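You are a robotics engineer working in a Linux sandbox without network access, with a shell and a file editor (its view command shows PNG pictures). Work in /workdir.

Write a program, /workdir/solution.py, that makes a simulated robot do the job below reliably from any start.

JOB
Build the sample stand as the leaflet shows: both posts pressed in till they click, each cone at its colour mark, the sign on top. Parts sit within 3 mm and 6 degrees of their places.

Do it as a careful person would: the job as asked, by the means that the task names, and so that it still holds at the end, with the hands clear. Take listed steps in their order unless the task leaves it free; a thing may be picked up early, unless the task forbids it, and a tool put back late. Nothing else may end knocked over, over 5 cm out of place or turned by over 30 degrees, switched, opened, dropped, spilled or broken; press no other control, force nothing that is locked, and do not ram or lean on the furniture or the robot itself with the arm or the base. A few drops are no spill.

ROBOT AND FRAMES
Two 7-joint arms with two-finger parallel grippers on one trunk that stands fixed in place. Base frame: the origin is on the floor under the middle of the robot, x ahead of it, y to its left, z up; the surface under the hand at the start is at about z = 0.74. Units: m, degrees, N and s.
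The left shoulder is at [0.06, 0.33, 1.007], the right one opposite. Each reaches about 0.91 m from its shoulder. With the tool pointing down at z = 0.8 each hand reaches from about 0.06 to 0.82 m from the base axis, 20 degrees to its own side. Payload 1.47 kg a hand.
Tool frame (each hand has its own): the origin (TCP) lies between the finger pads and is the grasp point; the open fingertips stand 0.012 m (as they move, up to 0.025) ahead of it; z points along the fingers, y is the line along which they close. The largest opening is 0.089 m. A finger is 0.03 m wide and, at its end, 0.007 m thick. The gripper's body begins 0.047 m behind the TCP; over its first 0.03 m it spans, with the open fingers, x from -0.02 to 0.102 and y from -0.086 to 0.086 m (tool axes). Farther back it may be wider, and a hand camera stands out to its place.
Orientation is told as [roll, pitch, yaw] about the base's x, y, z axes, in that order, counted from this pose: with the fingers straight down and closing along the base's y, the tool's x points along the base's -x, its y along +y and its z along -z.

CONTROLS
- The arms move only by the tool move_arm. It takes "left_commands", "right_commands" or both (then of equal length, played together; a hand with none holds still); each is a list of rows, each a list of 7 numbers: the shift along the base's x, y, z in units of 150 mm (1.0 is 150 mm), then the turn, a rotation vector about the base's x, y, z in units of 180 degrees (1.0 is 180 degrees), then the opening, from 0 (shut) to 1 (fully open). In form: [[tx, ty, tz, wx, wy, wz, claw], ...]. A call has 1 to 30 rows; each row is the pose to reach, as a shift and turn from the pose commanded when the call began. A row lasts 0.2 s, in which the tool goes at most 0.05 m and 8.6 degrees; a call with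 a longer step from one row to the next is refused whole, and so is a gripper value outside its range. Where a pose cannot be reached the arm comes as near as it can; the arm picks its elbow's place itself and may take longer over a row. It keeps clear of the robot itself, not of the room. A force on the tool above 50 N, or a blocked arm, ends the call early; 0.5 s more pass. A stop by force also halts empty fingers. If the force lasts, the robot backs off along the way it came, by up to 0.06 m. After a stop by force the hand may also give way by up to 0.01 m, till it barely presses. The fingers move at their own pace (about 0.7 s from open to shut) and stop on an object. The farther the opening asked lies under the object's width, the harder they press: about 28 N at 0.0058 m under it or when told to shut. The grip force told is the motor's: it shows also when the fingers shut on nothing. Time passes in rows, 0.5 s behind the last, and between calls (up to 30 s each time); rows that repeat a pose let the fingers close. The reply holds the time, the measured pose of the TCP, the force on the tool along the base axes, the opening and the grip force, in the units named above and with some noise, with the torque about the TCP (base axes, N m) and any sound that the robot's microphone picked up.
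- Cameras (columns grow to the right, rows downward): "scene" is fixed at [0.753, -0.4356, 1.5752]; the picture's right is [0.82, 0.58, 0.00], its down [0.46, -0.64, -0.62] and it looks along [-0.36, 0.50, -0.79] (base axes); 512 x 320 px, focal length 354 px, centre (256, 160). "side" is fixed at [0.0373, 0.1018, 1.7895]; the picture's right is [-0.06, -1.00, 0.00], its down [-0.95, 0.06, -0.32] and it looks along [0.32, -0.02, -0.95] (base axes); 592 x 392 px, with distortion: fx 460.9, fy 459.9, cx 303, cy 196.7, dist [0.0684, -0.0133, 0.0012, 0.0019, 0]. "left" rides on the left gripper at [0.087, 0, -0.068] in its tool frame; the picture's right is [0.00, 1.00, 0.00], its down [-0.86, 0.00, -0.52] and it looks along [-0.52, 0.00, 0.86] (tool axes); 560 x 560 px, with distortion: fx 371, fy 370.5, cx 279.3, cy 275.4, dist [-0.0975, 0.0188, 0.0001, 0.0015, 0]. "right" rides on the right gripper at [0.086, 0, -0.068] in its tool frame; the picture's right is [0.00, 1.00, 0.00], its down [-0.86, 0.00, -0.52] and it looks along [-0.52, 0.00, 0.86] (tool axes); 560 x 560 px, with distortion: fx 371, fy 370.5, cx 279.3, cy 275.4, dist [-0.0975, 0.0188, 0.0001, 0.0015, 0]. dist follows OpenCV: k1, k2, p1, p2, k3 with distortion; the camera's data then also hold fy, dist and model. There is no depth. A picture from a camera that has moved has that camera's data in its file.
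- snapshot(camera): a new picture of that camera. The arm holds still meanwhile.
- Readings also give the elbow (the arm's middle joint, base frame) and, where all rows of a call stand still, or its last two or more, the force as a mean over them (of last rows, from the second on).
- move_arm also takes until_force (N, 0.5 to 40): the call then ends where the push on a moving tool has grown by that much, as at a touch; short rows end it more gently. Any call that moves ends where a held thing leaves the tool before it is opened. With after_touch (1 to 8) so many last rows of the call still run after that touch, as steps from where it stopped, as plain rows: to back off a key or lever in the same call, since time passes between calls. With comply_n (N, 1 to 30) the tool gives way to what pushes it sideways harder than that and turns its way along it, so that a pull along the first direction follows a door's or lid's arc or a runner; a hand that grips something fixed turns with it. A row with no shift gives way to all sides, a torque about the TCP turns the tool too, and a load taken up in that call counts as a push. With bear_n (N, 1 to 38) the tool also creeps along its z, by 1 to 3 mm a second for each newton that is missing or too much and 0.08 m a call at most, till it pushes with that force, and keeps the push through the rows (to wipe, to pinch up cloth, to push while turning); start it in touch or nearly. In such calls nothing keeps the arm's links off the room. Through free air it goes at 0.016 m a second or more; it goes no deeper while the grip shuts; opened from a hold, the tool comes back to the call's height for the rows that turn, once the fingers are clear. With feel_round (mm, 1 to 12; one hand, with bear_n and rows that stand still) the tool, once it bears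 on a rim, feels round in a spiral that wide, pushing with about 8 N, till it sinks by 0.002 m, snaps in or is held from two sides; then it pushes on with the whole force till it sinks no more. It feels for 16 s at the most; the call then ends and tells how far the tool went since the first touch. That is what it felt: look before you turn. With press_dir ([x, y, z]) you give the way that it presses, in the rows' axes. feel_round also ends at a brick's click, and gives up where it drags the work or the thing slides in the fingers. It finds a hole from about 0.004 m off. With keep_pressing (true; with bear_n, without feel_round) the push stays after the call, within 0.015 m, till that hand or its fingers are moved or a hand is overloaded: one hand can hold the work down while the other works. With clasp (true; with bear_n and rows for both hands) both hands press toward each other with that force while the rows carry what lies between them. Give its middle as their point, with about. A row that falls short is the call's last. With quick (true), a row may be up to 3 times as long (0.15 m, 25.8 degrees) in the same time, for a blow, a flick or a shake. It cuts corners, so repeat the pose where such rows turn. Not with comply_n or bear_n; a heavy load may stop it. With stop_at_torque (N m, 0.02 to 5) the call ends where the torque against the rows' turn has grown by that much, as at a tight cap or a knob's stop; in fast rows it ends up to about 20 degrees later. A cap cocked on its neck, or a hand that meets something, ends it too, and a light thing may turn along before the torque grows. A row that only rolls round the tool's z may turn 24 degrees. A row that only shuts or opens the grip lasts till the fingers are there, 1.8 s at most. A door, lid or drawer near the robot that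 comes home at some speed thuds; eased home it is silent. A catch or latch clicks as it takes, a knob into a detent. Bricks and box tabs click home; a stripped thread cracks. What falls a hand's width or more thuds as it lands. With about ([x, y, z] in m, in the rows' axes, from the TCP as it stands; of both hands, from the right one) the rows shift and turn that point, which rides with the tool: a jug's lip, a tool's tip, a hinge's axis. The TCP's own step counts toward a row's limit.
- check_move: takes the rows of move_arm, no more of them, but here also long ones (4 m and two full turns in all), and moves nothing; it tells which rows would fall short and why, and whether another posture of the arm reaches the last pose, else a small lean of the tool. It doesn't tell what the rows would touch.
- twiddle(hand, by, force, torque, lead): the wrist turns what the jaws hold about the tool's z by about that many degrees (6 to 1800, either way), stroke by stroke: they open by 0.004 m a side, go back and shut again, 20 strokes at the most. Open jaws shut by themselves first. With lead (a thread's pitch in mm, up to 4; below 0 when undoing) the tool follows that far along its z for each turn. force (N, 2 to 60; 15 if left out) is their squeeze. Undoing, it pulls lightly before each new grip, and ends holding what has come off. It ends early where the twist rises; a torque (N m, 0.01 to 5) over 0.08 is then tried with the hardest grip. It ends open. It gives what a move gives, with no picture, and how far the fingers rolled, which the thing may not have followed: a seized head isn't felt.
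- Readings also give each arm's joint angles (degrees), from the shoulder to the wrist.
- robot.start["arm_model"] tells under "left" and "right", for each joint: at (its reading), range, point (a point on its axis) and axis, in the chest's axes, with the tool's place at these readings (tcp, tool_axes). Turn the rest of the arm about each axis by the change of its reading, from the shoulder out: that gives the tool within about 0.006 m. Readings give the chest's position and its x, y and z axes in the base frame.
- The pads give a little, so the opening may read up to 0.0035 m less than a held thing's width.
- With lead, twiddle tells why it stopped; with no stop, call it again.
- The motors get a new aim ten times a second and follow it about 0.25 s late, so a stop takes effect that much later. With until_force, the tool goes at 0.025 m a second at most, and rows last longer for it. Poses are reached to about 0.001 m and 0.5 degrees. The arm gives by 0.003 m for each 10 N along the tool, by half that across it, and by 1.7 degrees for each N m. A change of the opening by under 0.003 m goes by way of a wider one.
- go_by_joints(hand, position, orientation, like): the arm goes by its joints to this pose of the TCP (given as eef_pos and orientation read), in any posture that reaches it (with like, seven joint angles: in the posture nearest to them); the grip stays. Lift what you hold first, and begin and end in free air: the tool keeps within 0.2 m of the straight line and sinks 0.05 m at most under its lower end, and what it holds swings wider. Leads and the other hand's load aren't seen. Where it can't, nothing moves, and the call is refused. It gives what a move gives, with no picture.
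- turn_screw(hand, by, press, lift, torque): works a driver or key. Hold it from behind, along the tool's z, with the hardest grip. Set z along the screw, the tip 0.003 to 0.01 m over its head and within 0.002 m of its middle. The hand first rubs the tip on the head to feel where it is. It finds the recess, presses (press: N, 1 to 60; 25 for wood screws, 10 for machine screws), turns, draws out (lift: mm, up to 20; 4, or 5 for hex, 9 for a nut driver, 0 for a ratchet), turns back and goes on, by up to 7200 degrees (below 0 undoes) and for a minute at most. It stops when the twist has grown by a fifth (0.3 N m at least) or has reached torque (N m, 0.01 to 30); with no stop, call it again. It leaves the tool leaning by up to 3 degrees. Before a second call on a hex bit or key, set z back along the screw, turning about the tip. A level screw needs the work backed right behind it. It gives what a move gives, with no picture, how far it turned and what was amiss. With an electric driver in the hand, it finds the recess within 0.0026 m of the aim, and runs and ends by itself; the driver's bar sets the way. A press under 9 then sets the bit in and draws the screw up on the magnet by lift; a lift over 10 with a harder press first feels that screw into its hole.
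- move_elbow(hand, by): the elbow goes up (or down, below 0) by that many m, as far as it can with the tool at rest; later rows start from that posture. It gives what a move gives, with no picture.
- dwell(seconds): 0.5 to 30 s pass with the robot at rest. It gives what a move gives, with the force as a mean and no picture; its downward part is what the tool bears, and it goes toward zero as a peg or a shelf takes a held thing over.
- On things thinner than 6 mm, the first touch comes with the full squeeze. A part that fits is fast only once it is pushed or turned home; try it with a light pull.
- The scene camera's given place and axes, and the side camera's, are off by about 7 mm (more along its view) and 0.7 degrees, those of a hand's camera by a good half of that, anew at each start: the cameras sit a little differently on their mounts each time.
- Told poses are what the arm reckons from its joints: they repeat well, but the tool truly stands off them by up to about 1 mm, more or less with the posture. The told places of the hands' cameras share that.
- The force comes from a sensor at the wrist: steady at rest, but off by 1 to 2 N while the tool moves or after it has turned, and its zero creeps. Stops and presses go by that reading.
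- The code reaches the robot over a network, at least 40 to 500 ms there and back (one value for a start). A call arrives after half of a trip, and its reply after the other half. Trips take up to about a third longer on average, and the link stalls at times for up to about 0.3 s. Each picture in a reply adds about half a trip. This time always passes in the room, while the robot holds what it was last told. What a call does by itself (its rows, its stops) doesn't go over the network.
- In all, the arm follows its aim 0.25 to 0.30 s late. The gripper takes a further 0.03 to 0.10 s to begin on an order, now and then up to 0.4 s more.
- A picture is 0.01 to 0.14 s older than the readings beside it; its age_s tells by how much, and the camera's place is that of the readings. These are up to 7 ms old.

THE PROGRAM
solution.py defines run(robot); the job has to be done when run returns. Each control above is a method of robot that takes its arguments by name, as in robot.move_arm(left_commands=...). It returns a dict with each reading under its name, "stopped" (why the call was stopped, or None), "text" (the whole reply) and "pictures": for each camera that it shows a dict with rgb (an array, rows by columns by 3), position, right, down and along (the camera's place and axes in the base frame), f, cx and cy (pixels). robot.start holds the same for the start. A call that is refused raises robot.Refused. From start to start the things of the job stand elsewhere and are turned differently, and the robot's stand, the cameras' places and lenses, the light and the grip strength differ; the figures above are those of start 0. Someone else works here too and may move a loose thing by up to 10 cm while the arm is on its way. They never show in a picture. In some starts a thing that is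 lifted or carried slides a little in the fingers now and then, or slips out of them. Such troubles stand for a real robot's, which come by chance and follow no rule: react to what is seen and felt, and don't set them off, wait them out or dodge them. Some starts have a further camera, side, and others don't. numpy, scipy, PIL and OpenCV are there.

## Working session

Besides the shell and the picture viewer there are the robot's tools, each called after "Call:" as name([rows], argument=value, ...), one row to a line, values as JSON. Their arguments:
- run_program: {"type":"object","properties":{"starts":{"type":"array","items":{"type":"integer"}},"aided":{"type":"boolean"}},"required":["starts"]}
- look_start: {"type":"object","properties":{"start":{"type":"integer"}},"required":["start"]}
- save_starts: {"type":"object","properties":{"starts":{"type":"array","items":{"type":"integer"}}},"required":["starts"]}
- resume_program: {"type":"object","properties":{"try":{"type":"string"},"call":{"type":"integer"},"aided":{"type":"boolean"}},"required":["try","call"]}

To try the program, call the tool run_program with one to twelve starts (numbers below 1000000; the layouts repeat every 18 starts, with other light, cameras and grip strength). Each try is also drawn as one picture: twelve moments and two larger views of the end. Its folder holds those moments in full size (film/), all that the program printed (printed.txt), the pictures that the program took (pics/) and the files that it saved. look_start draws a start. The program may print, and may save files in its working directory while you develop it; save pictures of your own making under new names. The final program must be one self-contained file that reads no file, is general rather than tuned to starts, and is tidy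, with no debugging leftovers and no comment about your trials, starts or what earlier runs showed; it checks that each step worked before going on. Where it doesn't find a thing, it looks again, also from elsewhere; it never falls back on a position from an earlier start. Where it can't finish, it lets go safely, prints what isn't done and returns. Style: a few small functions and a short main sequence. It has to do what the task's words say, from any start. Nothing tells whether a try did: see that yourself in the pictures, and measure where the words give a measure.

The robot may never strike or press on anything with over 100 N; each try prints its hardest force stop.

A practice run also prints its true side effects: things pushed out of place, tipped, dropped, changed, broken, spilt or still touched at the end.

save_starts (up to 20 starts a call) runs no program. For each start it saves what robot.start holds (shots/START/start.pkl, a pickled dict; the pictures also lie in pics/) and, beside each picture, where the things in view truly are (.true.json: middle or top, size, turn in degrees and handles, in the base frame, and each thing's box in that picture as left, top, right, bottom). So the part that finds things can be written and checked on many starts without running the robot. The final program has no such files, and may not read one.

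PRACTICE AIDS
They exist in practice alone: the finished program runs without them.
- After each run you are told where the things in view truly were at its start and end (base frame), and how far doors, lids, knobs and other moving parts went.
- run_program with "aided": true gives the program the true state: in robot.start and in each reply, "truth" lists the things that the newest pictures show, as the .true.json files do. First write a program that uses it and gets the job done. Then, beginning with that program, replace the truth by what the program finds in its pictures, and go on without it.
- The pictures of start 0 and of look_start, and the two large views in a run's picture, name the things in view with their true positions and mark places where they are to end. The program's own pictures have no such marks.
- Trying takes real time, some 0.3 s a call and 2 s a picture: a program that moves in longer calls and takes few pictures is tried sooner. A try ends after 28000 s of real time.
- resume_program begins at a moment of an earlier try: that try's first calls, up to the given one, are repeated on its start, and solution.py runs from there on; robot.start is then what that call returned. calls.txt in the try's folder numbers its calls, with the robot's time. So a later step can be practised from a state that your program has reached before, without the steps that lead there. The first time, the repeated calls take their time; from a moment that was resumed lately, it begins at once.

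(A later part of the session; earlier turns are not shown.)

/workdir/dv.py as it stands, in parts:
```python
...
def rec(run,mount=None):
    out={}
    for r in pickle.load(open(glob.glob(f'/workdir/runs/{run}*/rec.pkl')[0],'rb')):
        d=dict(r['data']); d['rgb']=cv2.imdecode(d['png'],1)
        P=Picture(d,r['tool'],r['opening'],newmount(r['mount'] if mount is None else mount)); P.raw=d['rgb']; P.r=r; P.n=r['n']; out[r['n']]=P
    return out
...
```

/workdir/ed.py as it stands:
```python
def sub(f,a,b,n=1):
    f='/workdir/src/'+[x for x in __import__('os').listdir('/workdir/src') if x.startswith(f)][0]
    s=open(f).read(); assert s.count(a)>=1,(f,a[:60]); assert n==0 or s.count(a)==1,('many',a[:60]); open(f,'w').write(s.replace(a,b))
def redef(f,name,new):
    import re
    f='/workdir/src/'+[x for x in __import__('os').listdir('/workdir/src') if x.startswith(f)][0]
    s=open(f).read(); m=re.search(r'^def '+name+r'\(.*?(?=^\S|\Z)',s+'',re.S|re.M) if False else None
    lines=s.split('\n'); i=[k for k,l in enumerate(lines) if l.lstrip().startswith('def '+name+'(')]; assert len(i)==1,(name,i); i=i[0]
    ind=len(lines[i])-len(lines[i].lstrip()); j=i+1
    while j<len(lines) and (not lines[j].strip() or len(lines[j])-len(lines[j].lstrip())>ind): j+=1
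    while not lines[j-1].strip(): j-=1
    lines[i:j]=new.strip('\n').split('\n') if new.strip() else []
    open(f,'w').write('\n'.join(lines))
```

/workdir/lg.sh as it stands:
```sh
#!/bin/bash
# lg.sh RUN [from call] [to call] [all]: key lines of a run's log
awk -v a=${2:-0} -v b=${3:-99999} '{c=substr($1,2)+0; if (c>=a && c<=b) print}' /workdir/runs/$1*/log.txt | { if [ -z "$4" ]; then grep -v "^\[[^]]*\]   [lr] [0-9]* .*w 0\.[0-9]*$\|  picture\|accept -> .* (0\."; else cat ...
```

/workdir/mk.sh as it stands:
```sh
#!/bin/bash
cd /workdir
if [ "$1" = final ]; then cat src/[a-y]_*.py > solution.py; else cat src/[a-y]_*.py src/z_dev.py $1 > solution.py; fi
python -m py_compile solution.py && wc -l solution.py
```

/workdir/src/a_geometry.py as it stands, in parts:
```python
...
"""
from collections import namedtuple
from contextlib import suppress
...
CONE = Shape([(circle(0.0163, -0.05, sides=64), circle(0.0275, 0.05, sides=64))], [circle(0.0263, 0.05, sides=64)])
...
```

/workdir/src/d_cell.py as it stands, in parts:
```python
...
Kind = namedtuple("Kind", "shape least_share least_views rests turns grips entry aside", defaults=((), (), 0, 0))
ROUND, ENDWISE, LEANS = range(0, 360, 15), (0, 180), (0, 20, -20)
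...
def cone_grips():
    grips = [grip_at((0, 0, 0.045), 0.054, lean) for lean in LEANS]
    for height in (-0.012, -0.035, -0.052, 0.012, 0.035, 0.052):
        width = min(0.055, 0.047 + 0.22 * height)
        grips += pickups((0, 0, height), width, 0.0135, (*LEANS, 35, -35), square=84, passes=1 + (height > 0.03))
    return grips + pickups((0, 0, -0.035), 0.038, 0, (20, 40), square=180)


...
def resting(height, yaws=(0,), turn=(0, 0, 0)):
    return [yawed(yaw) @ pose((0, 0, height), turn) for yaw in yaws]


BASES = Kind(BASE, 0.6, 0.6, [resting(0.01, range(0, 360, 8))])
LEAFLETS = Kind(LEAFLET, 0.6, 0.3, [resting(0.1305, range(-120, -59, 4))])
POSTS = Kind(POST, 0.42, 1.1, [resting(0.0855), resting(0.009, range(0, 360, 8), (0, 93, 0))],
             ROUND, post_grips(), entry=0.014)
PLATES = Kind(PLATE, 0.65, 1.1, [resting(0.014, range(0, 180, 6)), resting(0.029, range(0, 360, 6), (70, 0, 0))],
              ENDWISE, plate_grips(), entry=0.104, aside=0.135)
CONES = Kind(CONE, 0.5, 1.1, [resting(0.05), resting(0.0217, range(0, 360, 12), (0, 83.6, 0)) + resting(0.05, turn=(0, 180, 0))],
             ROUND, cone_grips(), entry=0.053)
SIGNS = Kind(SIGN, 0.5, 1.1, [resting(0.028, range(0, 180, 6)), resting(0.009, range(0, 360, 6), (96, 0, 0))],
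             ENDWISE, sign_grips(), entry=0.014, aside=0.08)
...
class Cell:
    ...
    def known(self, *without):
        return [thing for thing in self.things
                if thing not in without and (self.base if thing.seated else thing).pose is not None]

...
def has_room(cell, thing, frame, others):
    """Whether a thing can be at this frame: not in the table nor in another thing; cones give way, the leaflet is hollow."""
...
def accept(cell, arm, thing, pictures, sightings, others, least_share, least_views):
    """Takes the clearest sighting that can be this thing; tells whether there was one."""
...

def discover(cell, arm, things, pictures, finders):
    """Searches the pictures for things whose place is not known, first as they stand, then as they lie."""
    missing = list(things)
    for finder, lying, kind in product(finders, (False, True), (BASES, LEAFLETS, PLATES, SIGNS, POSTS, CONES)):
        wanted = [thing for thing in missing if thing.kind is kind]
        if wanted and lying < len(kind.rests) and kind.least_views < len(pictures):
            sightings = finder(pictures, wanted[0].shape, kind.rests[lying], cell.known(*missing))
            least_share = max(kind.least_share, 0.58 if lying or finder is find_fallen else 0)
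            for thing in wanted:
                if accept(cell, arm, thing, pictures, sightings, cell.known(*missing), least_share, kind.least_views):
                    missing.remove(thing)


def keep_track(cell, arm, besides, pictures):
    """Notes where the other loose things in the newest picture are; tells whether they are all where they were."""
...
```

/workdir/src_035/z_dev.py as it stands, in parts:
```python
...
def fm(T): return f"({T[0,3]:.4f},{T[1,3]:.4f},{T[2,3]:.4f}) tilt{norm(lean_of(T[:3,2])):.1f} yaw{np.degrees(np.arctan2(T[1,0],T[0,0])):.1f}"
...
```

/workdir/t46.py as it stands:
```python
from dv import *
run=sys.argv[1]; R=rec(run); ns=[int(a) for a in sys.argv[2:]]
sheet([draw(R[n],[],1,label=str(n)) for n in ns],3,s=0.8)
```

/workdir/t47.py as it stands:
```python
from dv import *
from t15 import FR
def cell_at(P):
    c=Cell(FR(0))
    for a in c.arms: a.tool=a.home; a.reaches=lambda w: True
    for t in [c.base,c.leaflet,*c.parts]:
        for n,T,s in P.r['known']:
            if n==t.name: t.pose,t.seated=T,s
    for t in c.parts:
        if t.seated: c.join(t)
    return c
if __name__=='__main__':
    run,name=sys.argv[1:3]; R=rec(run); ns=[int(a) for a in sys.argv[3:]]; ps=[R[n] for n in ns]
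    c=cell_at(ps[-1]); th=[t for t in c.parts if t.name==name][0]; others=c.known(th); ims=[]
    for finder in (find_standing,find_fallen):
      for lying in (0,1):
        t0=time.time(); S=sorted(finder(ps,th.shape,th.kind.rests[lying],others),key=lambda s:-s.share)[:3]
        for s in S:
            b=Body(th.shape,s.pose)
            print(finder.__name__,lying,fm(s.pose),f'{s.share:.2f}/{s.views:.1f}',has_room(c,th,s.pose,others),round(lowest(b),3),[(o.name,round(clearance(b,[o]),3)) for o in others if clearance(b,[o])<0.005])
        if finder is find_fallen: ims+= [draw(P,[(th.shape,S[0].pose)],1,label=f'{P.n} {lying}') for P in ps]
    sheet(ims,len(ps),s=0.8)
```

```bash
cd /workdir; cat bm0.txt; W=190 ./lg.sh 036_start40 0 200 all | grep -v "BASE\|SIGN\|accept -> base\|accept -> sign\|cone 3\|track -> CONE (0.52" | head -130
```

```text
48 cone 3 [51, 52, 53] --  [] bad 0.54 33s
total 22 23 1579
63 sign [104, 105, 106] --  [] bad 0.29 70s
63 sign [105, 106, 107] --  [] bad 0.27 69s
total 29 31 2425
[0] mount =========== cone 2
[1]   r 9  [0.5357, 0.0116, 1.0499] [0.1, -0.3, -18.8] F [-0.2, -0.3, -0.3] w 0.0889
[2]   picture 1
[2] track -> CONE (0.5953,-0.0078,0.7603) tilt83.1 yaw-94.7 share 0.88 views 1.0
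[2] accept -> cone 2 (0.5953,-0.0078,0.7603) tilt83.1 yaw-94.7 of 0.88/1.0
[2] is_seated -> False [ 77.6 161.1 -61.8]
[2] plan_pick -> None
[4]   r 19  [0.5688, 0.0042, 0.9534] [0.0, 0.1, -151.9] F [0.0, 0.4, 0.2] w 0.0889
[5]   r 19  [0.5975, -0.0054, 0.8682] [0.1, 0.3, 90.3] F [0.1, -0.2, -0.2] w 0.0889
[6]   r 1  [0.5975, -0.0054, 0.8682] [0.2, 0.3, 90.3] F [-0.2, 0.2, -0.1] w 0.0
[7]   r 24 uf3 [0.5979, -0.0042, 0.8134] [-0.3, 0.2, 89.8] F [0.2, 0.3, 0.6] w 0.0 STOP 21 (right hand): the force on the tool change
[8]   r 19 {'bear_n': 4, 'comply_n': 12} [0.5976, 0.0409, 0.8] [-0.3, 0.2, 89.8] F [0.0, -0.2, 1.3] w 0.0
[9]   r 4  [0.5977, 0.041, 0.8602] [-0.3, 0.2, 89.8] F [0.1, -0.1, 0.0] w 0.0
[10]   r 19  [0.5663, 0.0253, 0.9601] [0.2, 0.1, -136.9] F [0.0, 0.3, 0.1] w 0.0
[11]   r 19  [0.5386, 0.0117, 1.0504] [0.0, -0.1, -19.2] F [0.1, -0.3, -0.4] w 0.0
[12]   r 1  [0.5386, 0.0116, 1.0503] [0.0, 0.0, -19.2] F [0.4, -0.3, -0.5] w 0.0889
[13]   picture 2
[13] track -> CONE (0.5948,-0.0076,0.7602) tilt83.1 yaw-94.7 share 0.88 views 1.0
[13] accept -> cone 2 (0.5948,-0.0076,0.7602) tilt83.1 yaw-94.7 of 0.88/1.0
[13] is_seated -> False [ 77.4 160.6 -61.8]
[14]   r 10  [0.3746, 0.0734, 1.0495] [-0.1, -0.2, -3.2] F [0.3, -0.5, -0.3] w 0.0889
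[15]   picture 3
[15] plan_pick -> None
[17]   r 20  [0.492, 0.032, 0.9538] [0.2, -0.2, -144.2] F [0.1, 0.0, 0.5] w 0.0889
[18]   r 20  [0.5971, -0.0039, 0.8676] [-0.1, 0.3, 90.5] F [0.1, 0.3, 0.1] w 0.0889
[19]   r 1  [0.5971, -0.0039, 0.8676] [-0.1, 0.3, 90.5] F [0.1, 0.3, 0.0] w 0.0
[20]   r 24 uf3 [0.5981, -0.0029, 0.8127] [0.0, -0.1, 90.0] F [0.4, 0.5, 0.6] w 0.0 STOP 22 (right hand): the force on the tool change
[21]   r 19 {'bear_n': 4, 'comply_n': 12} [0.5972, 0.0415, 0.7999] [0.0, -0.1, 90.0] F [0.1, 0.1, 1.7] w 0.0
[22]   r 4  [0.5975, 0.0411, 0.8595] [0.0, -0.2, 90.0] F [0.0, 0.3, 0.0] w 0.0
[23]   r 19  [0.5655, 0.0261, 0.9601] [0.1, 0.3, -137.1] F [0.2, 0.2, 0.0] w 0.0
[24]   r 19  [0.5388, 0.0114, 1.0506] [0.1, -0.3, -19.1] F [0.1, -0.3, -0.2] w 0.0
[25]   r 1  [0.5386, 0.0113, 1.0502] [0.1, -0.3, -19.1] F [-0.1, -0.2, -0.4] w 0.0889
[26]   picture 4
[26] track -> CONE (0.5953,-0.0071,0.7602) tilt83.1 yaw-94.6 share 0.90 views 1.0
[26] accept -> cone 2 (0.5953,-0.0071,0.7602) tilt83.1 yaw-94.6 of 0.90/1.0
[26] is_seated -> False [ 76.9 161.1 -61.8]
[27]   r 10  [0.3739, 0.0735, 1.0501] [-0.3, 0.1, -3.2] F [-0.1, -0.4, -0.2] w 0.0889
[28]   picture 5
[28] plan_pick -> None
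[30]   r 13  [0.598, -0.0072, 0.8686] [0.1, -0.1, -59.7] F [-0.2, 0.1, -0.3] w 0.0889
[31]   r 1  [0.5978, -0.0072, 0.8687] [0.1, -0.1, -59.7] F [0.0, 0.0, -0.1] w 0.0
[32]   r 24 uf3 [0.5979, -0.0078, 0.8134] [0.1, -0.1, -60.2] F [0.5, 0.6, 0.3] w 0.0 STOP 21 (right hand): the force on the tool change
[33]   r 18 {'bear_n': 4, 'comply_n': 12} [0.62, -0.0463, 0.8078] [0.1, 0.3, -60.2] F [1.6, 2.0, 2.2] w 0.0
[34]   r 4  [0.6202, -0.0471, 0.867] [0.0, 0.2, -60.1] F [-0.2, 0.1, -0.2] w 0.0
[35]   r 10  [0.5382, 0.0129, 1.0501] [-0.2, 0.0, -18.9] F [0.1, -0.4, -0.2] w 0.0
[36]   r 1  [0.5383, 0.0129, 1.05] [-0.2, 0.0, -18.9] F [0.1, -0.3, -0.4] w 0.0889
[37]   picture 6
[37] track -> CONE (0.6013,-0.0198,0.7605) tilt83.2 yaw-96.4 share 0.90 views 1.0
[37] accept -> cone 2 (0.6013,-0.0198,0.7605) tilt83.2 yaw-96.4 of 0.90/1.0
[37] is_seated -> False [ 89.5 167.  -61.5]
[38]   r 9  [0.3745, 0.0728, 1.0497] [0.2, -0.2, -3.3] F [-0.3, -0.4, -0.4] w 0.0889
[39]   picture 7
[40] plan_pick -> right grip 48 (0.5950,-0.0773,0.7847) tilt19.2 yaw-96.3
[41]   r 20  [0.5927, -0.0968, 0.8409] [0.0, 19.3, -96.0] F [0.0, 0.2, -0.1] w 0.0889
[42]   r 1  [0.5926, -0.0968, 0.8409] [0.0, 19.3, -96.0] F [0.1, 0.5, 0.1] w 0.0728
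[43]   picture 8
[43] track -> CONE (0.6017,-0.0199,0.7608) tilt83.2 yaw-96.6 share 0.89 views 0.9
[44]   r 3 uf5 [0.5935, -0.0955, 0.8377] [-0.1, 19.3, -96.5] F [0.3, -0.1, -0.1] w 0.0728
[45]   r 16 uf4 [0.5945, -0.0753, 0.7799] [0.4, 18.9, -96.3] F [-1.1, -0.3, 1.8] w 0.0737
[46]   picture 9
[46] track -> CONE (0.6015,-0.0200,0.7611) tilt83.3 yaw-96.5 share 0.93 views 1.0
[47]   r 3 uf8 [0.5962, -0.078, 0.7854] [-0.2, 19.3, -96.4] F [-1.4, 0.2, 1.2] w 0.0733
[48]   r 1  [0.5959, -0.0776, 0.7844] [0.0, 19.3, -96.9] F [0.2, 0.1, 0.2] w 0.0519
[49]   r 18 uf8 [0.5835, -0.0969, 0.7948] [0.7, 19.8, -96.4] F [0.4, -0.6, 0.7] w 0.0519 STOP 16 (right hand): the force on the tool change
[50]   r 4  [0.5836, -0.0967, 0.8351] [0.8, 19.9, -96.4] F [-0.1, -0.1, -0.2] w 0.0519
[51]   picture 10
[51] track_held -> CONE (0.5899,-0.0375,0.8124) tilt86.3 yaw-82.3 share 0.94 views 0.8 moved(tool) [ 1.5 -0.9 -0.2] [ 0.2  2.4 -1. ]
[51] hand_over 
[53]   r 13  [0.4499, -0.1641, 0.9131] [-2.6, 67.0, -92.9] F [0.4, 0.0, -0.2] w 0.0 heard: thud STOP 13 (right hand): the held thing left the tool
[54]   r 1  [0.4498, -0.1641, 0.913] [-2.6, 67.0, -92.9] F [0.3, -0.1, -0.1] w 0.0572
[54] travel TROUBLE it slipped out of the fingers
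[54] hand_over TROUBLE it slipped out of the fingers
[55]   r 12  [0.4177, -0.119, 0.9925] [19.0, 21.1, -46.6] F [0.3, 0.0, -0.1] w 0.0572
[56]   r 11  [0.3929, -0.0865, 1.0493] [0.0, 0.0, -20.3] F [-0.3, -0.4, -0.5] w 0.0572
[57]   r 1  [0.393, -0.0866, 1.0503] [0.1, 0.0, -20.3] F [-0.3, -0.2, -0.5] w 0.0889
[58]   picture 11
[58] track -> CONE (0.4345,0.0698,0.8220) yaw-90.1 share 0.18 views 0.7
[58] accept -> cone 2 False of 0.18/0.7
[59]   r 17  [0.4711, -0.0503, 1.0494] [-0.2, 0.2, -110.0] F [0.1, -0.1, 0.2] w 0.0889
[60]   picture 12
[60] track -> CONE (0.4349,0.0698,0.8220) yaw-90.1 share 0.22 views 0.6
[60] accept -> cone 2 False of 0.22/0.6
[60] accept -> cone 2 False of 0.34/1.1 0.31/1.7 0.30/1.9 0.24/1.9 0.23/2.0
[60] accept -> cone 2 False of 0.55/1.4 0.53/1.5 0.44/1.5 0.43/2.0 0.36/1.3
[60] accept -> cone 2 False of 0.47/1.6 0.34/1.6 0.31/1.7 0.31/1.2 0.31/2.0
[60] accept -> cone 2 (0.4563,-0.1036,0.8039) tilt126.2 yaw58.4 of 0.95/1.9 0.61/1.4 0.61/1.4 0.60/1.2 0.58/1.2
[61]   r 13  [0.5153, -0.094, 1.0498] [-0.1, -0.2, -170.5] F [0.0, -0.1, 0.2] w 0.0889
[62]   picture 13
[62] track -> CONE (0.4561,-0.1037,0.8039) tilt126.2 yaw58.4 share 0.94 views 1.0
[62] accept -> cone 2 (0.4561,-0.1037,0.8039) tilt126.2 yaw58.4 of 0.94/1.0
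[62] is_seated -> False [173.6  22.  -18.1]
[63]   r 14  [0.436, 0.0009, 1.0501] [0.3, 0.1, -75.8] F [-0.1, -0.4, 0.1] w 0.0889
[64]   r 13  [0.374, 0.0736, 1.05] [-0.2, 0.0, -3.2] F [-0.2, -0.7, -0.9] w 0.0889
[65]   picture 14
[66] plan_pick -> right grip 9 (0.4591,-0.0967,0.8338) tilt10.4 yaw95.9
[67]   r 21  [0.4246, -0.0228, 0.9642] [-5.5, -1.3, -143.8] F [-0.3, -0.2, 0.1] w 0.0889
[68]   r 20  [0.4672, -0.1037, 0.8932] [7.4, -7.6, 95.9] F [-0.2, -0.2, 0.0] w 0.0889
[69]   r 1  [0.4672, -0.1037, 0.8932] [7.4, -7.6, 95.9] F [-0.4, -0.4, -0.1] w 0.062
[70]   picture 15
[70] track -> CONE (0.4559,-0.1030,0.8038) tilt126.2 yaw58.4 share 0.92 views 1.0
[71]   r 3 uf5 [0.4662, -0.1016, 0.8877] [7.4, -7.6, 95.9] F [0.0, 0.1, 0.1] w 0.062
[72]   r 15 uf4 [0.4583, -0.0963, 0.8293] [7.4, -7.1, 95.9] F [0.0, -0.1, 0.0] w 0.062
[73]   picture 16
[73] track -> CONE (0.4560,-0.1028,0.8036) tilt126.3 yaw58.4 share 0.92 views 1.0
[74]   r 3 uf8 [0.4587, -0.0955, 0.8339] [6.9, -7.7, 95.9] F [0.1, -0.1, -0.2] w 0.062
[75]   r 1  [0.4591, -0.095, 0.8341] [6.9, -7.5, 95.9] F [-0.3, -0.1, 2.5] w 0.0396
[76]   r 4  [0.4589, -0.0962, 0.8728] [6.9, -7.6, 95.9] F [0.0, 0.0, -0.1] w 0.0 STOP 4 (right hand): the held thing left the tool;
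[77]   r 1  [0.4589, -0.0962, 0.8728] [6.9, -7.6, 96.0] F [0.0, -0.3, -0.1] w 0.0444
[78]   r 20  [0.4277, -0.088, 0.9879] [-5.0, -0.3, -134.5] F [-0.2, 0.4, 0.0] w 0.0444
[79]   r 19  [0.3997, -0.0833, 1.0499] [0.2, 0.1, -20.5] F [0.1, -0.5, -0.5] w 0.0444
[80]   r 1  [0.3997, -0.0833, 1.0499] [0.2, 0.1, -20.5] F [-0.2, -0.6, -0.5] w 0.0889
[81]   picture 17
[81] track -> CONE (0.4344,0.0699,0.8220) yaw-90.1 share 0.16 views 0.7
[81] accept -> cone 2 False of 0.16/0.7
[82]   r 16  [0.4766, -0.0466, 1.0502] [0.1, -0.2, -110.0] F [0.2, 0.0, -0.2] w 0.0889
[83]   picture 18
[83] track -> CONE (0.4353,0.0703,0.8220) yaw-90.1 share 0.20 views 0.6
[83] accept -> cone 2 False of 0.20/0.6
[83] accept -> cone 2 False of 0.28/1.9 0.23/1.8 0.23/1.6 0.21/2.0 0.21/1.3
[83] accept -> cone 2 False of 0.51/1.3 0.48/1.1 0.45/1.4 0.43/1.4 0.42/2.0
[83] accept -> cone 2 False of 0.49/1.3 0.49/1.3 0.49/1.3 0.47/1.7 0.45/1.4
[83] accept -> cone 2 (0.5393,-0.3842,0.7552) tilt83.0 yaw107.1 of 0.60/0.6 0.59/1.3 0.55/1.4 0.55/1.4 0.52/1.1
[84]   r 17  [0.5932, -0.4108, 1.0498] [0.0, 0.1, 153.5] F [0.1, 0.2, 0.1] w 0.0889
[85]   picture 19
[85] accept -> cone 2 False of 0.30/1.0
[85] accept -> cone 2 False of 0.24/2.0 0.23/2.2 0.22/3.0 0.20/2.6 0.20/2.5
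[85] accept -> cone 2 False of 0.41/2.3 0.40/2.2 0.31/2.0 0.28/2.6 0.26/3.0
[85] accept -> cone 2 False of 0.42/0.5 0.42/0.5 0.42/1.2 0.35/2.8 0.31/2.6
[85] accept -> cone 2 False of 0.52/1.8 0.43/1.9 0.41/2.0 0.41/2.5 0.41/1.8
[86]   r 12  [0.502, -0.1999, 1.0504] [-0.2, 0.2, -127.6] F [-0.2, 0.0, 0.3] w 0.0889
```

View /workdir/runs/036_start40/film.png

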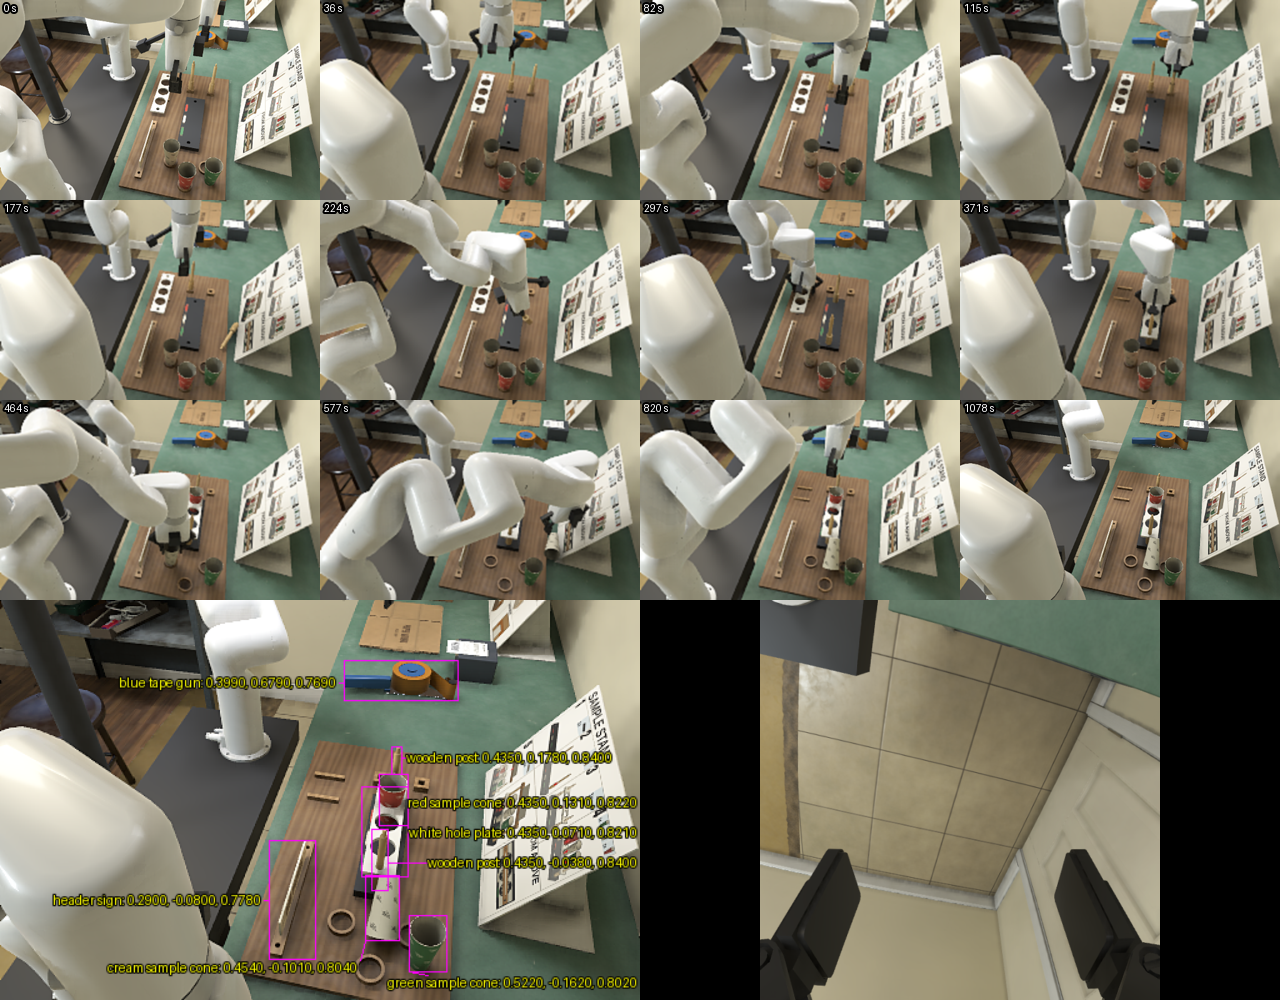

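```bash
cd /workdir && python - <<'EOF'
from ed import *
sub('d','''CONES = Kind(CONE, 0.5, 1.1, [resting(0.05), resting(0.0217, range(0, 360, 12), (0, 83.6, 0)) + resting(0.05, turn=(0, 180, 0))],
             ROUND, cone_grips(), entry=0.053)''','''CONES = Kind(CONE, 0.5, 1.1, [resting(0.05), resting(0.0217, range(0, 360, 12), (0, 83.6, 0)) + resting(0.05, turn=(0, 180, 0)),
                              resting(0.04, range(0, 360, 18), (0, 45, 0)) + resting(0.04, range(0, 360, 18), (0, 125, 0))],
             ROUND, cone_grips(), entry=0.053)''')
sub('d','''product(finders, (False, True), (BASES''','''product(finders, range(3), (BASES''')
sub('d','''    for finder, lying, kind in''','''    for finder, way, kind in''')
sub('d','if wanted and lying < len(kind.rests)','if wanted and way < len(kind.rests)')
sub('d','kind.rests[lying], cell','kind.rests[way], cell')
sub('d','0.58 if lying or finder','0.58 if way or finder')
EOF
cat > t61.py <<'EOF'
from t47 import *
run,name=sys.argv[1:3]; R=rec(run); ps=[R[int(a)] for a in sys.argv[3:]]
c=cell_at(ps[-1]); th=[t for t in c.parts if t.name==name][0]; others=c.known(th)
for finder in (find_standing,find_fallen):
    t0=time.time(); S=sorted(finder(ps,th.shape,th.kind.rests[2],others),key=lambda s:-s.share)[:3]
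    for s in S: print(finder.__name__,fm(s.pose),f'{s.share:.2f}/{s.views:.1f}',has_room(c,th,s.pose,others),round(time.time()-t0))
EOF
python t61.py 036_start40 "cone 2" 17 18 & python t61.py 035_start44 "cone 3" 66 67; wait; python t46.py 036_start40 10 16 17 18
```

```text
find_standing (0.6225,-0.2418,0.7806) tilt125.3 yaw-16.00 0.53/2.0 True 4
find_standing (0.6292,-0.2390,0.7919) tilt45.1 yaw14.86 0.47/2.0 True 4
find_standing (0.6186,-0.2400,0.7829) tilt45.2 yaw5.79 0.45/2.0 True 4
find_fallen (0.6191,-0.2420,0.7771) tilt60.9 yaw18.56 0.80/1.9 True 57
find_fallen (0.4424,-0.2877,0.7786) tilt144.6 yaw117.40 0.53/2.0 False 57
find_fallen (0.4424,-0.2877,0.7786) tilt144.6 yaw117.40 0.53/2.0 False 57
find_standing (0.3463,-0.4013,0.7786) tilt45.2 yaw-82.93 0.50/1.4 True 4
find_standing (0.5132,-0.3942,0.7901) tilt125.3 yaw-92.49 0.48/1.4 True 4
find_standing (0.3479,-0.4015,0.7793) tilt45.0 yaw-76.30 0.44/1.3 True 4
find_fallen (0.4548,-0.1009,0.8054) tilt131.4 yaw115.36 0.95/2.0 True 58
find_fallen (0.4548,-0.1009,0.8055) tilt131.4 yaw91.25 0.95/2.0 True 58
find_fallen (0.4548,-0.1009,0.8054) tilt131.4 yaw99.05 0.95/2.0 True 58
```

View /workdir/v/a.png

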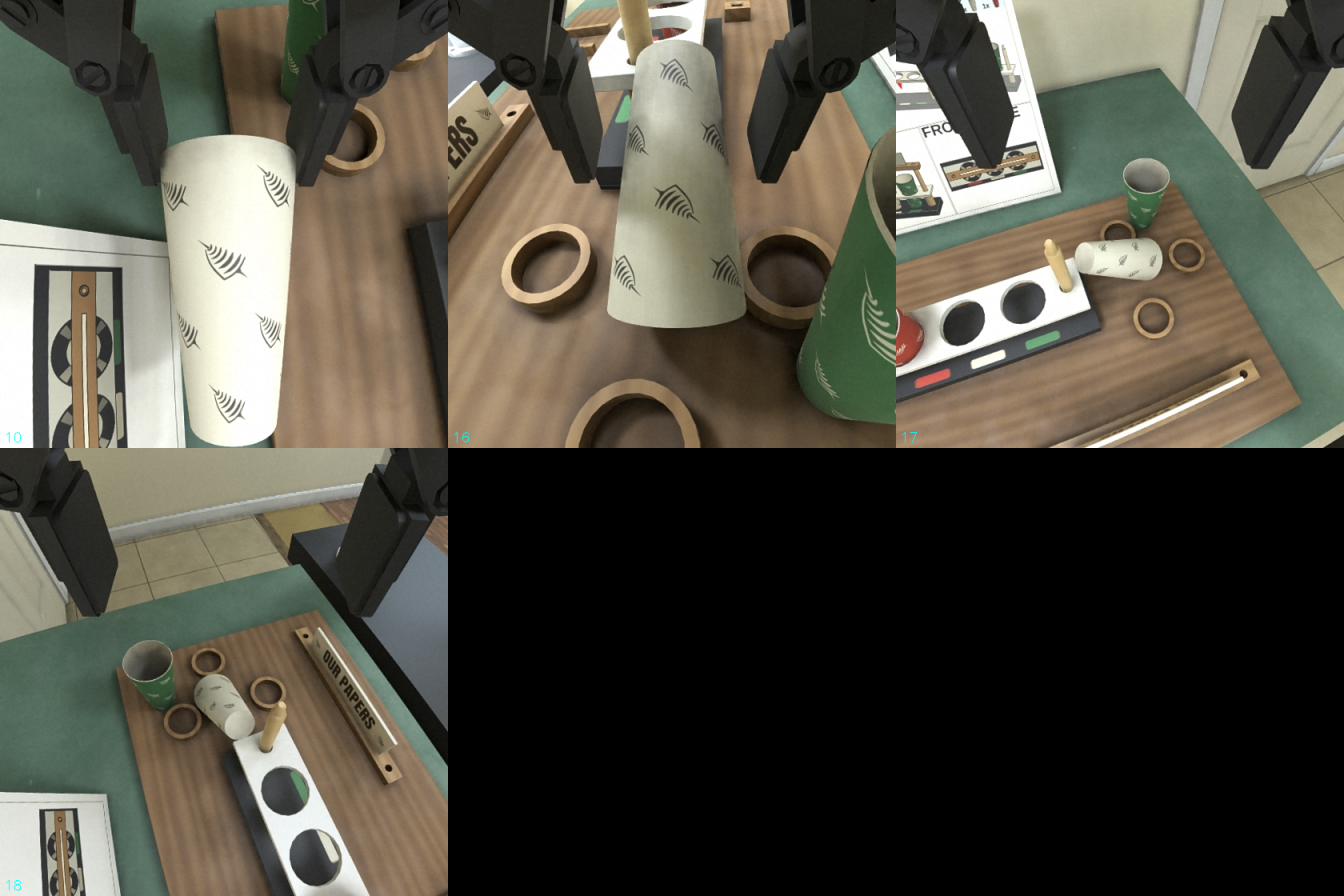

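```bash
cd /workdir && python - <<'EOF'
from ed import *
redef('d','discover','''
def discover(cell, arm, things, pictures, finders):
    """Searches the pictures for things as they stand, lie or lean; a faint sighting of a fallen one is the last resort."""
    missing, sightings = list(things), defaultdict(list)
    for finder, way, kind in product(finders, range(3), (BASES, LEAFLETS, PLATES, SIGNS, POSTS, CONES)):
        wanted = [thing for thing in missing if thing.kind is kind]
        if wanted and way < len(kind.rests) and kind.least_views < len(pictures):
            sightings[kind.shape] += finder(pictures, wanted[0].shape, kind.rests[way], cell.known(*missing))
            first, last = (finder, way) == (find_standing, 0), (finder, way + 1) == (finders[-1], len(kind.rests))
            least_share = max(kind.least_share, 0 if first else 0.58 if last else 0.72)
            for thing in wanted:
                if accept(cell, arm, thing, pictures, sightings[kind.shape], cell.known(*missing), least_share, kind.least_views):
                    missing.remove(thing)
''')
sub('a','from collections import namedtuple','from collections import defaultdict, namedtuple')
EOF
python res.py 035_start45 227; awk 'length>130' src/[a-y]*.py
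```

```text
1420 solution.py
picture 65 [('post 1', True), ('post 2', True), ('hole plate', True)]
```

Call:
resume_program(try="035_start45", call=227)

```text
start 45: the program ran to its end; ended at 1122 s after 279 calls; force stops 0; side effects: none; picture: runs/037_start45/film.png
truly, at the start (base frame, m): white hole plate middle [0.29, 0.06, 0.768], turned -90.0 degrees; red sample cone middle [0.5, -0.456, 0.761], turned -163.0 degrees; cream sample cone middle [0.344, -0.283, 0.802], turned -71.0 degrees; green sample cone middle [0.546, -0.264, 0.802], turned -121.0 degrees; header sign middle [0.29, -0.23, 0.778], turned -90.0 degrees; wooden post middle [0.405, 0.11, 0.835], turned -90.0 degrees; wooden post middle [0.495, 0.11, 0.835], turned -90.0 degrees; slate stand base middle [0.435, -0.08, 0.762], turned -90.0 degrees; sample kit board middle [0.405, -0.08, 0.754], turned -90.0 degrees; stand leaflet middle [0.733, -0.07, 0.873], turned -95.0 degrees
truly, at the end (base frame, m): white hole plate middle [0.435, -0.079, 0.821], turned -90.0 degrees; red sample cone middle [0.434, -0.017, 0.822], turned -166.0 degrees; cream sample cone middle [0.434, -0.08, 0.822], turned -21.0 degrees; green sample cone middle [0.435, -0.141, 0.822], turned -118.0 degrees; header sign middle [0.435, -0.079, 0.933], turned -90.0 degrees; wooden post middle [0.435, 0.028, 0.84], turned -105.0 degrees; wooden post middle [0.435, -0.188, 0.84], turned 42.0 degrees; blue tape gun middle [0.399, 0.529, 0.769], turned 10.0 degrees
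cone 1: the fingers met something on their way
cone 1: the fingers met something on their way
cone 2: it is no longer where it was
cone 2: the fingers met something on their way
cone 2: the fingers met something on their way
cone 2: the fingers met something on their way
cone 2: the fingers met something on their way
The stand is built.
calls 279 pictures 74 clock 1122.2 cpu 110
```

```bash
cd /workdir && W=190 ./lg.sh 037_start45 0 250 all | grep "=====\|plan_pick\|uf4\|uf3\|bear\|TROUBLE\|track -> CONE\|accept -> cone 2\|heard\|leant" | grep -v "CONE (0.54\|CONE (0.43" | head -100
```

```text
[0] mount =========== cone 1
[2] track -> CONE (0.1797,-0.0152,0.7490) tilt76.8 yaw99.3 share 0.89 views 1.0
[6] track -> CONE (0.1790,-0.0153,0.7530) tilt76.7 yaw134.9 share 0.92 views 1.0
[7] plan_pick -> left grip 4 (0.1786,-0.0287,0.7637) tilt7.6 yaw90.4
[10] track -> CONE (0.1781,-0.0138,0.7501) tilt77.5 yaw136.4 share 0.86 views 1.0
[12]   l 15 uf4 [0.1775, -0.0276, 0.7681] [-2.3, -6.6, 90.1] F [0.2, 0.2, -0.2] w 0.062
[13] track -> CONE (0.1783,-0.0138,0.7506) tilt77.5 yaw136.5 share 0.86 views 0.9
[14] take TROUBLE the fingers met something on their way
[17] track -> CONE (0.1790,-0.0158,0.7506) tilt77.5 yaw136.6 share 0.92 views 1.0
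[24] plan_pick -> left grip 16 (0.1785,-0.0456,0.7616) tilt13.7 yaw89.4
[27] track -> CONE (0.1786,-0.0152,0.7504) tilt77.5 yaw136.6 share 0.87 views 1.0
[29]   l 16 uf4 [0.1778, -0.0429, 0.7703] [-2.3, 14.0, 89.5] F [0.0, 0.1, 0.0] w 0.0568
[30] track -> CONE (0.1786,-0.0149,0.7511) tilt78.8 yaw139.7 share 0.90 views 0.8
[31] take TROUBLE the fingers met something on their way
[34] track -> CONE (0.1785,-0.0171,0.7507) tilt78.0 yaw138.0 share 0.91 views 1.0
[39] plan_pick -> left grip 28 (0.1778,-0.0068,0.7666) tilt6.4 yaw90.6
[42] track -> CONE (0.1781,-0.0157,0.7507) tilt78.0 yaw137.9 share 0.86 views 1.0
[44]   l 16 uf4 [0.1773, -0.005, 0.7668] [-2.3, -6.0, 90.3] F [-0.5, 0.2, -0.2] w 0.068
[45] track -> CONE (0.1782,-0.0156,0.7511) tilt78.0 yaw137.9 share 0.89 views 1.0
[57] track -> CONE (0.3537,0.1324,0.8723) tilt41.7 yaw-91.4 share 0.61 views 0.8
[59]   r 16 uf4 [0.3445, 0.1083, 0.9019] [41.8, 2.0, -23.6] F [0.0, 0.0, 0.0] w 0.072
[60] track -> CONE (0.3577,0.1326,0.8718) tilt41.7 yaw-99.7 share 0.74 views 0.8
[74]   r 16 uf4 [0.4345, -0.0166, 0.8928] [-0.3, 0.3, 89.9] F [0.2, -0.1, -0.1] w 0.0516
[75]   r 16 uf4 [0.4351, -0.0168, 0.8663] [-0.3, 0.3, 89.9] F [-0.1, 0.0, 0.6] w 0.0516 STOP 16 (right hand): the force on the tool change
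[81] mount =========== cone 2
[83] track -> CONE (0.3433,-0.2836,0.8032) yaw2.6 share 0.87 views 1.0
[83] accept -> cone 2 (0.3433,-0.2836,0.8032) yaw2.6 of 0.87/1.0
[84] plan_pick -> right grip 0 (0.3433,-0.2836,0.8482) yaw-87.4
[87] track -> CONE (0.3456,-0.2771,0.8045) tilt0.3 yaw0.6 share 0.21 views 1.0
[88] take TROUBLE it is no longer where it was
[91] track -> CONE (0.3443,-0.2838,0.8033) yaw2.6 share 0.12 views 1.0
[91] accept -> cone 2 False of 0.12/1.0
[93] accept -> cone 2 False of 0.60/0.0
[93] accept -> cone 2 False of 0.24/2.0 0.23/2.0 0.22/1.9 0.18/2.0 0.18/1.2
[93] accept -> cone 2 (0.3305,-0.2259,0.7727) tilt83.7 yaw-84.5 of 0.92/2.0 0.68/0.7 0.49/1.8 0.44/2.0 0.43/1.9
[95] track -> CONE (0.3302,-0.2260,0.7728) tilt83.7 yaw-84.5 share 0.93 views 1.0
[95] accept -> cone 2 (0.3302,-0.2260,0.7728) tilt83.7 yaw-84.5 of 0.93/1.0
[99] plan_pick -> right grip 44 (0.3419,-0.2769,0.7902) tilt29.8 yaw-87.4
[102] track -> CONE (0.3306,-0.2263,0.7727) tilt83.7 yaw-84.7 share 0.96 views 0.8
[104]   r 16 uf4 [0.3478, -0.2766, 0.7993] [-29.5, -0.9, -87.6] F [-0.9, -0.1, 1.2] w 0.0732 STOP 14 (right hand): the force on the tool change
[105] track -> CONE (0.3309,-0.2263,0.7728) tilt83.8 yaw-84.6 share 0.94 views 0.8
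[106] take TROUBLE the fingers met something on their way
[109] track -> CONE (0.3307,-0.2257,0.7727) tilt83.8 yaw-84.5 share 0.89 views 1.0
[109] accept -> cone 2 (0.3307,-0.2257,0.7727) tilt83.8 yaw-84.5 of 0.89/1.0
[112] plan_pick -> right grip 40 (0.3431,-0.2663,0.7921) tilt34.8 yaw-97.9
[115] track -> CONE (0.3307,-0.2259,0.7732) tilt83.8 yaw-84.5 share 0.94 views 1.0
[117]   r 16 uf4 [0.3452, -0.2681, 0.7967] [-31.1, 16.2, -97.7] F [-0.2, -0.3, 1.5] w 0.0724 STOP 16 (right hand): the force on the tool change
[118] track -> CONE (0.3307,-0.2258,0.7731) tilt83.9 yaw-84.6 share 0.83 views 1.0
[119] take TROUBLE the fingers met something on their way
[122] track -> CONE (0.3310,-0.2259,0.7731) tilt83.9 yaw-84.4 share 0.89 views 1.0
[122] accept -> cone 2 (0.3310,-0.2259,0.7731) tilt83.9 yaw-84.4 of 0.89/1.0
[125] plan_pick -> right grip 44 (0.3424,-0.2769,0.7904) tilt29.8 yaw-87.7
[128] track -> CONE (0.3308,-0.2262,0.7731) tilt83.9 yaw-84.4 share 0.96 views 0.8
[130]   r 16 uf4 [0.3477, -0.2768, 0.7996] [-29.9, -1.2, -87.9] F [-0.5, -0.1, 1.4] w 0.0732 STOP 14 (right hand): the force on the tool change
[131] track -> CONE (0.3307,-0.2263,0.7729) tilt83.9 yaw-84.4 share 0.93 views 0.8
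[132] take TROUBLE the fingers met something on their way
[135] track -> CONE (0.3307,-0.2256,0.7729) tilt83.9 yaw-84.3 share 0.88 views 1.0
[135] accept -> cone 2 (0.3307,-0.2256,0.7729) tilt83.9 yaw-84.3 of 0.88/1.0
[138] plan_pick -> right grip 40 (0.3431,-0.2662,0.7922) tilt34.8 yaw-97.9
[142]   r 24 uf3 [0.3336, -0.2215, 0.8204] [-0.1, 0.1, -59.8] F [0.0, -0.1, 0.7] w 0.0 STOP 23 (right hand): the force on the tool change
[143]   r 18 {'bear_n': 4, 'comply_n': 12} [0.3577, -0.2595, 0.8219] [0.3, 0.3, -59.8] F [1.5, 4.4, 6.0] w 0.0
[147] track -> CONE (0.3276,-0.2287,0.7727) tilt84.2 yaw-93.7 share 0.88 views 0.9
[147] accept -> cone 2 (0.3276,-0.2287,0.7727) tilt84.2 yaw-93.7 of 0.88/0.9
[149] plan_pick -> None
[153]   r 24 uf3 [0.3306, -0.2259, 0.8187] [-0.2, -0.1, -29.8] F [0.1, 0.0, 0.6] w 0.0 STOP 23 (right hand): the force on the tool change
[154]   r 18 {'bear_n': 4, 'comply_n': 12} [0.3695, -0.2487, 0.8158] [-0.2, 0.0, -29.9] F [0.3, -0.1, 0.4] w 0.0
[158] track -> CONE (0.3430,-0.2402,0.7725) tilt84.3 yaw-93.2 share 0.93 views 1.0
[158] accept -> cone 2 (0.3430,-0.2402,0.7725) tilt84.3 yaw-93.2 of 0.93/1.0
[161] plan_pick -> right grip 8 (0.3479,-0.2353,0.7886) tilt24.7 yaw-102.0
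[164] track -> CONE (0.3425,-0.2401,0.7728) tilt84.2 yaw-93.6 share 0.94 views 1.0
[166]   r 16 uf4 [0.3491, -0.2387, 0.7963] [-15.4, 19.2, -102.6] F [-0.1, -0.2, 0.6] w 0.062 STOP 14 (right hand): the force on the tool change
[167] track -> CONE (0.3425,-0.2403,0.7724) tilt84.2 yaw-93.3 share 0.87 views 0.9
[168] take TROUBLE the fingers met something on their way
[171] track -> CONE (0.3427,-0.2401,0.7724) tilt84.2 yaw-93.2 share 0.93 views 1.0
[171] accept -> cone 2 (0.3427,-0.2401,0.7724) tilt84.2 yaw-93.2 of 0.93/1.0
[174] plan_pick -> right grip 28 (0.3449,-0.2524,0.7866) tilt14.7 yaw-97.2
[177] track -> CONE (0.3424,-0.2400,0.7724) tilt84.2 yaw-93.3 share 0.82 views 1.0
[179]   r 16 uf4 [0.3464, -0.2522, 0.7919] [-14.6, 0.0, -97.1] F [-0.7, 0.7, 1.4] w 0.068 STOP 15 (right hand): the force on the tool change
[180] track -> CONE (0.3426,-0.2403,0.7726) tilt83.7 yaw-93.3 share 0.88 views 1.0
[193] track -> CONE (0.3495,-0.0106,0.9109) tilt41.4 yaw109.7 share 0.90 views 0.9
[195]   l 16 uf4 [0.3494, 0.0145, 0.9395] [41.9, -0.1, 179.7] F [0.0, 0.2, 0.1] w 0.072
[196] track -> CONE (0.3496,-0.0105,0.9114) tilt41.4 yaw109.5 share 0.75 views 0.9
[209]   l 16 uf4 [0.4352, -0.0804, 0.8952] [-0.2, 0.0, 60.6] F [-0.4, -0.1, -0.2] w 0.0528
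[210]   l 16 uf4 [0.4358, -0.0794, 0.8689] [-0.2, 0.0, 60.6] F [0.0, -0.3, 0.4] w 0.0528 STOP 16 (left hand): the force on the tool changed
[215] accept -> cone 2 (0.4370,-0.0800,0.8232) yaw-15.1 of 0.89/0.7
[215] mount =========== cone 3
[220] plan_pick -> right grip 0 (0.5451,-0.2658,0.8479) yaw-92.3
[225]   r 16 uf4 [0.5455, -0.2661, 0.8401] [0.3, -0.3, -92.2] F [0.0, -0.1, 0.0] w 0.0716
[235]   r 16 uf4 [0.4352, -0.1415, 0.8943] [-0.2, -0.4, -90.1] F [0.1, 0.0, 0.1] w 0.0532
[236]   r 16 uf4 [0.4344, -0.1412, 0.8667] [-0.2, -0.5, -90.1] F [-0.1, -1.3, 0.6] w 0.0532 STOP 16 (right hand): the force on the tool change
[241] mount =========== cone 1
[243] mount =========== cone 2
[245] accept -> cone 2 (0.4343,-0.0814,0.8225) yaw-90.0 of 0.77/0.7
[245] mount =========== cone 3
[247] mount =========== sign
[250] plan_pick -> right grip 0 (0.2894,-0.1928,0.7946) yaw-90.0
```

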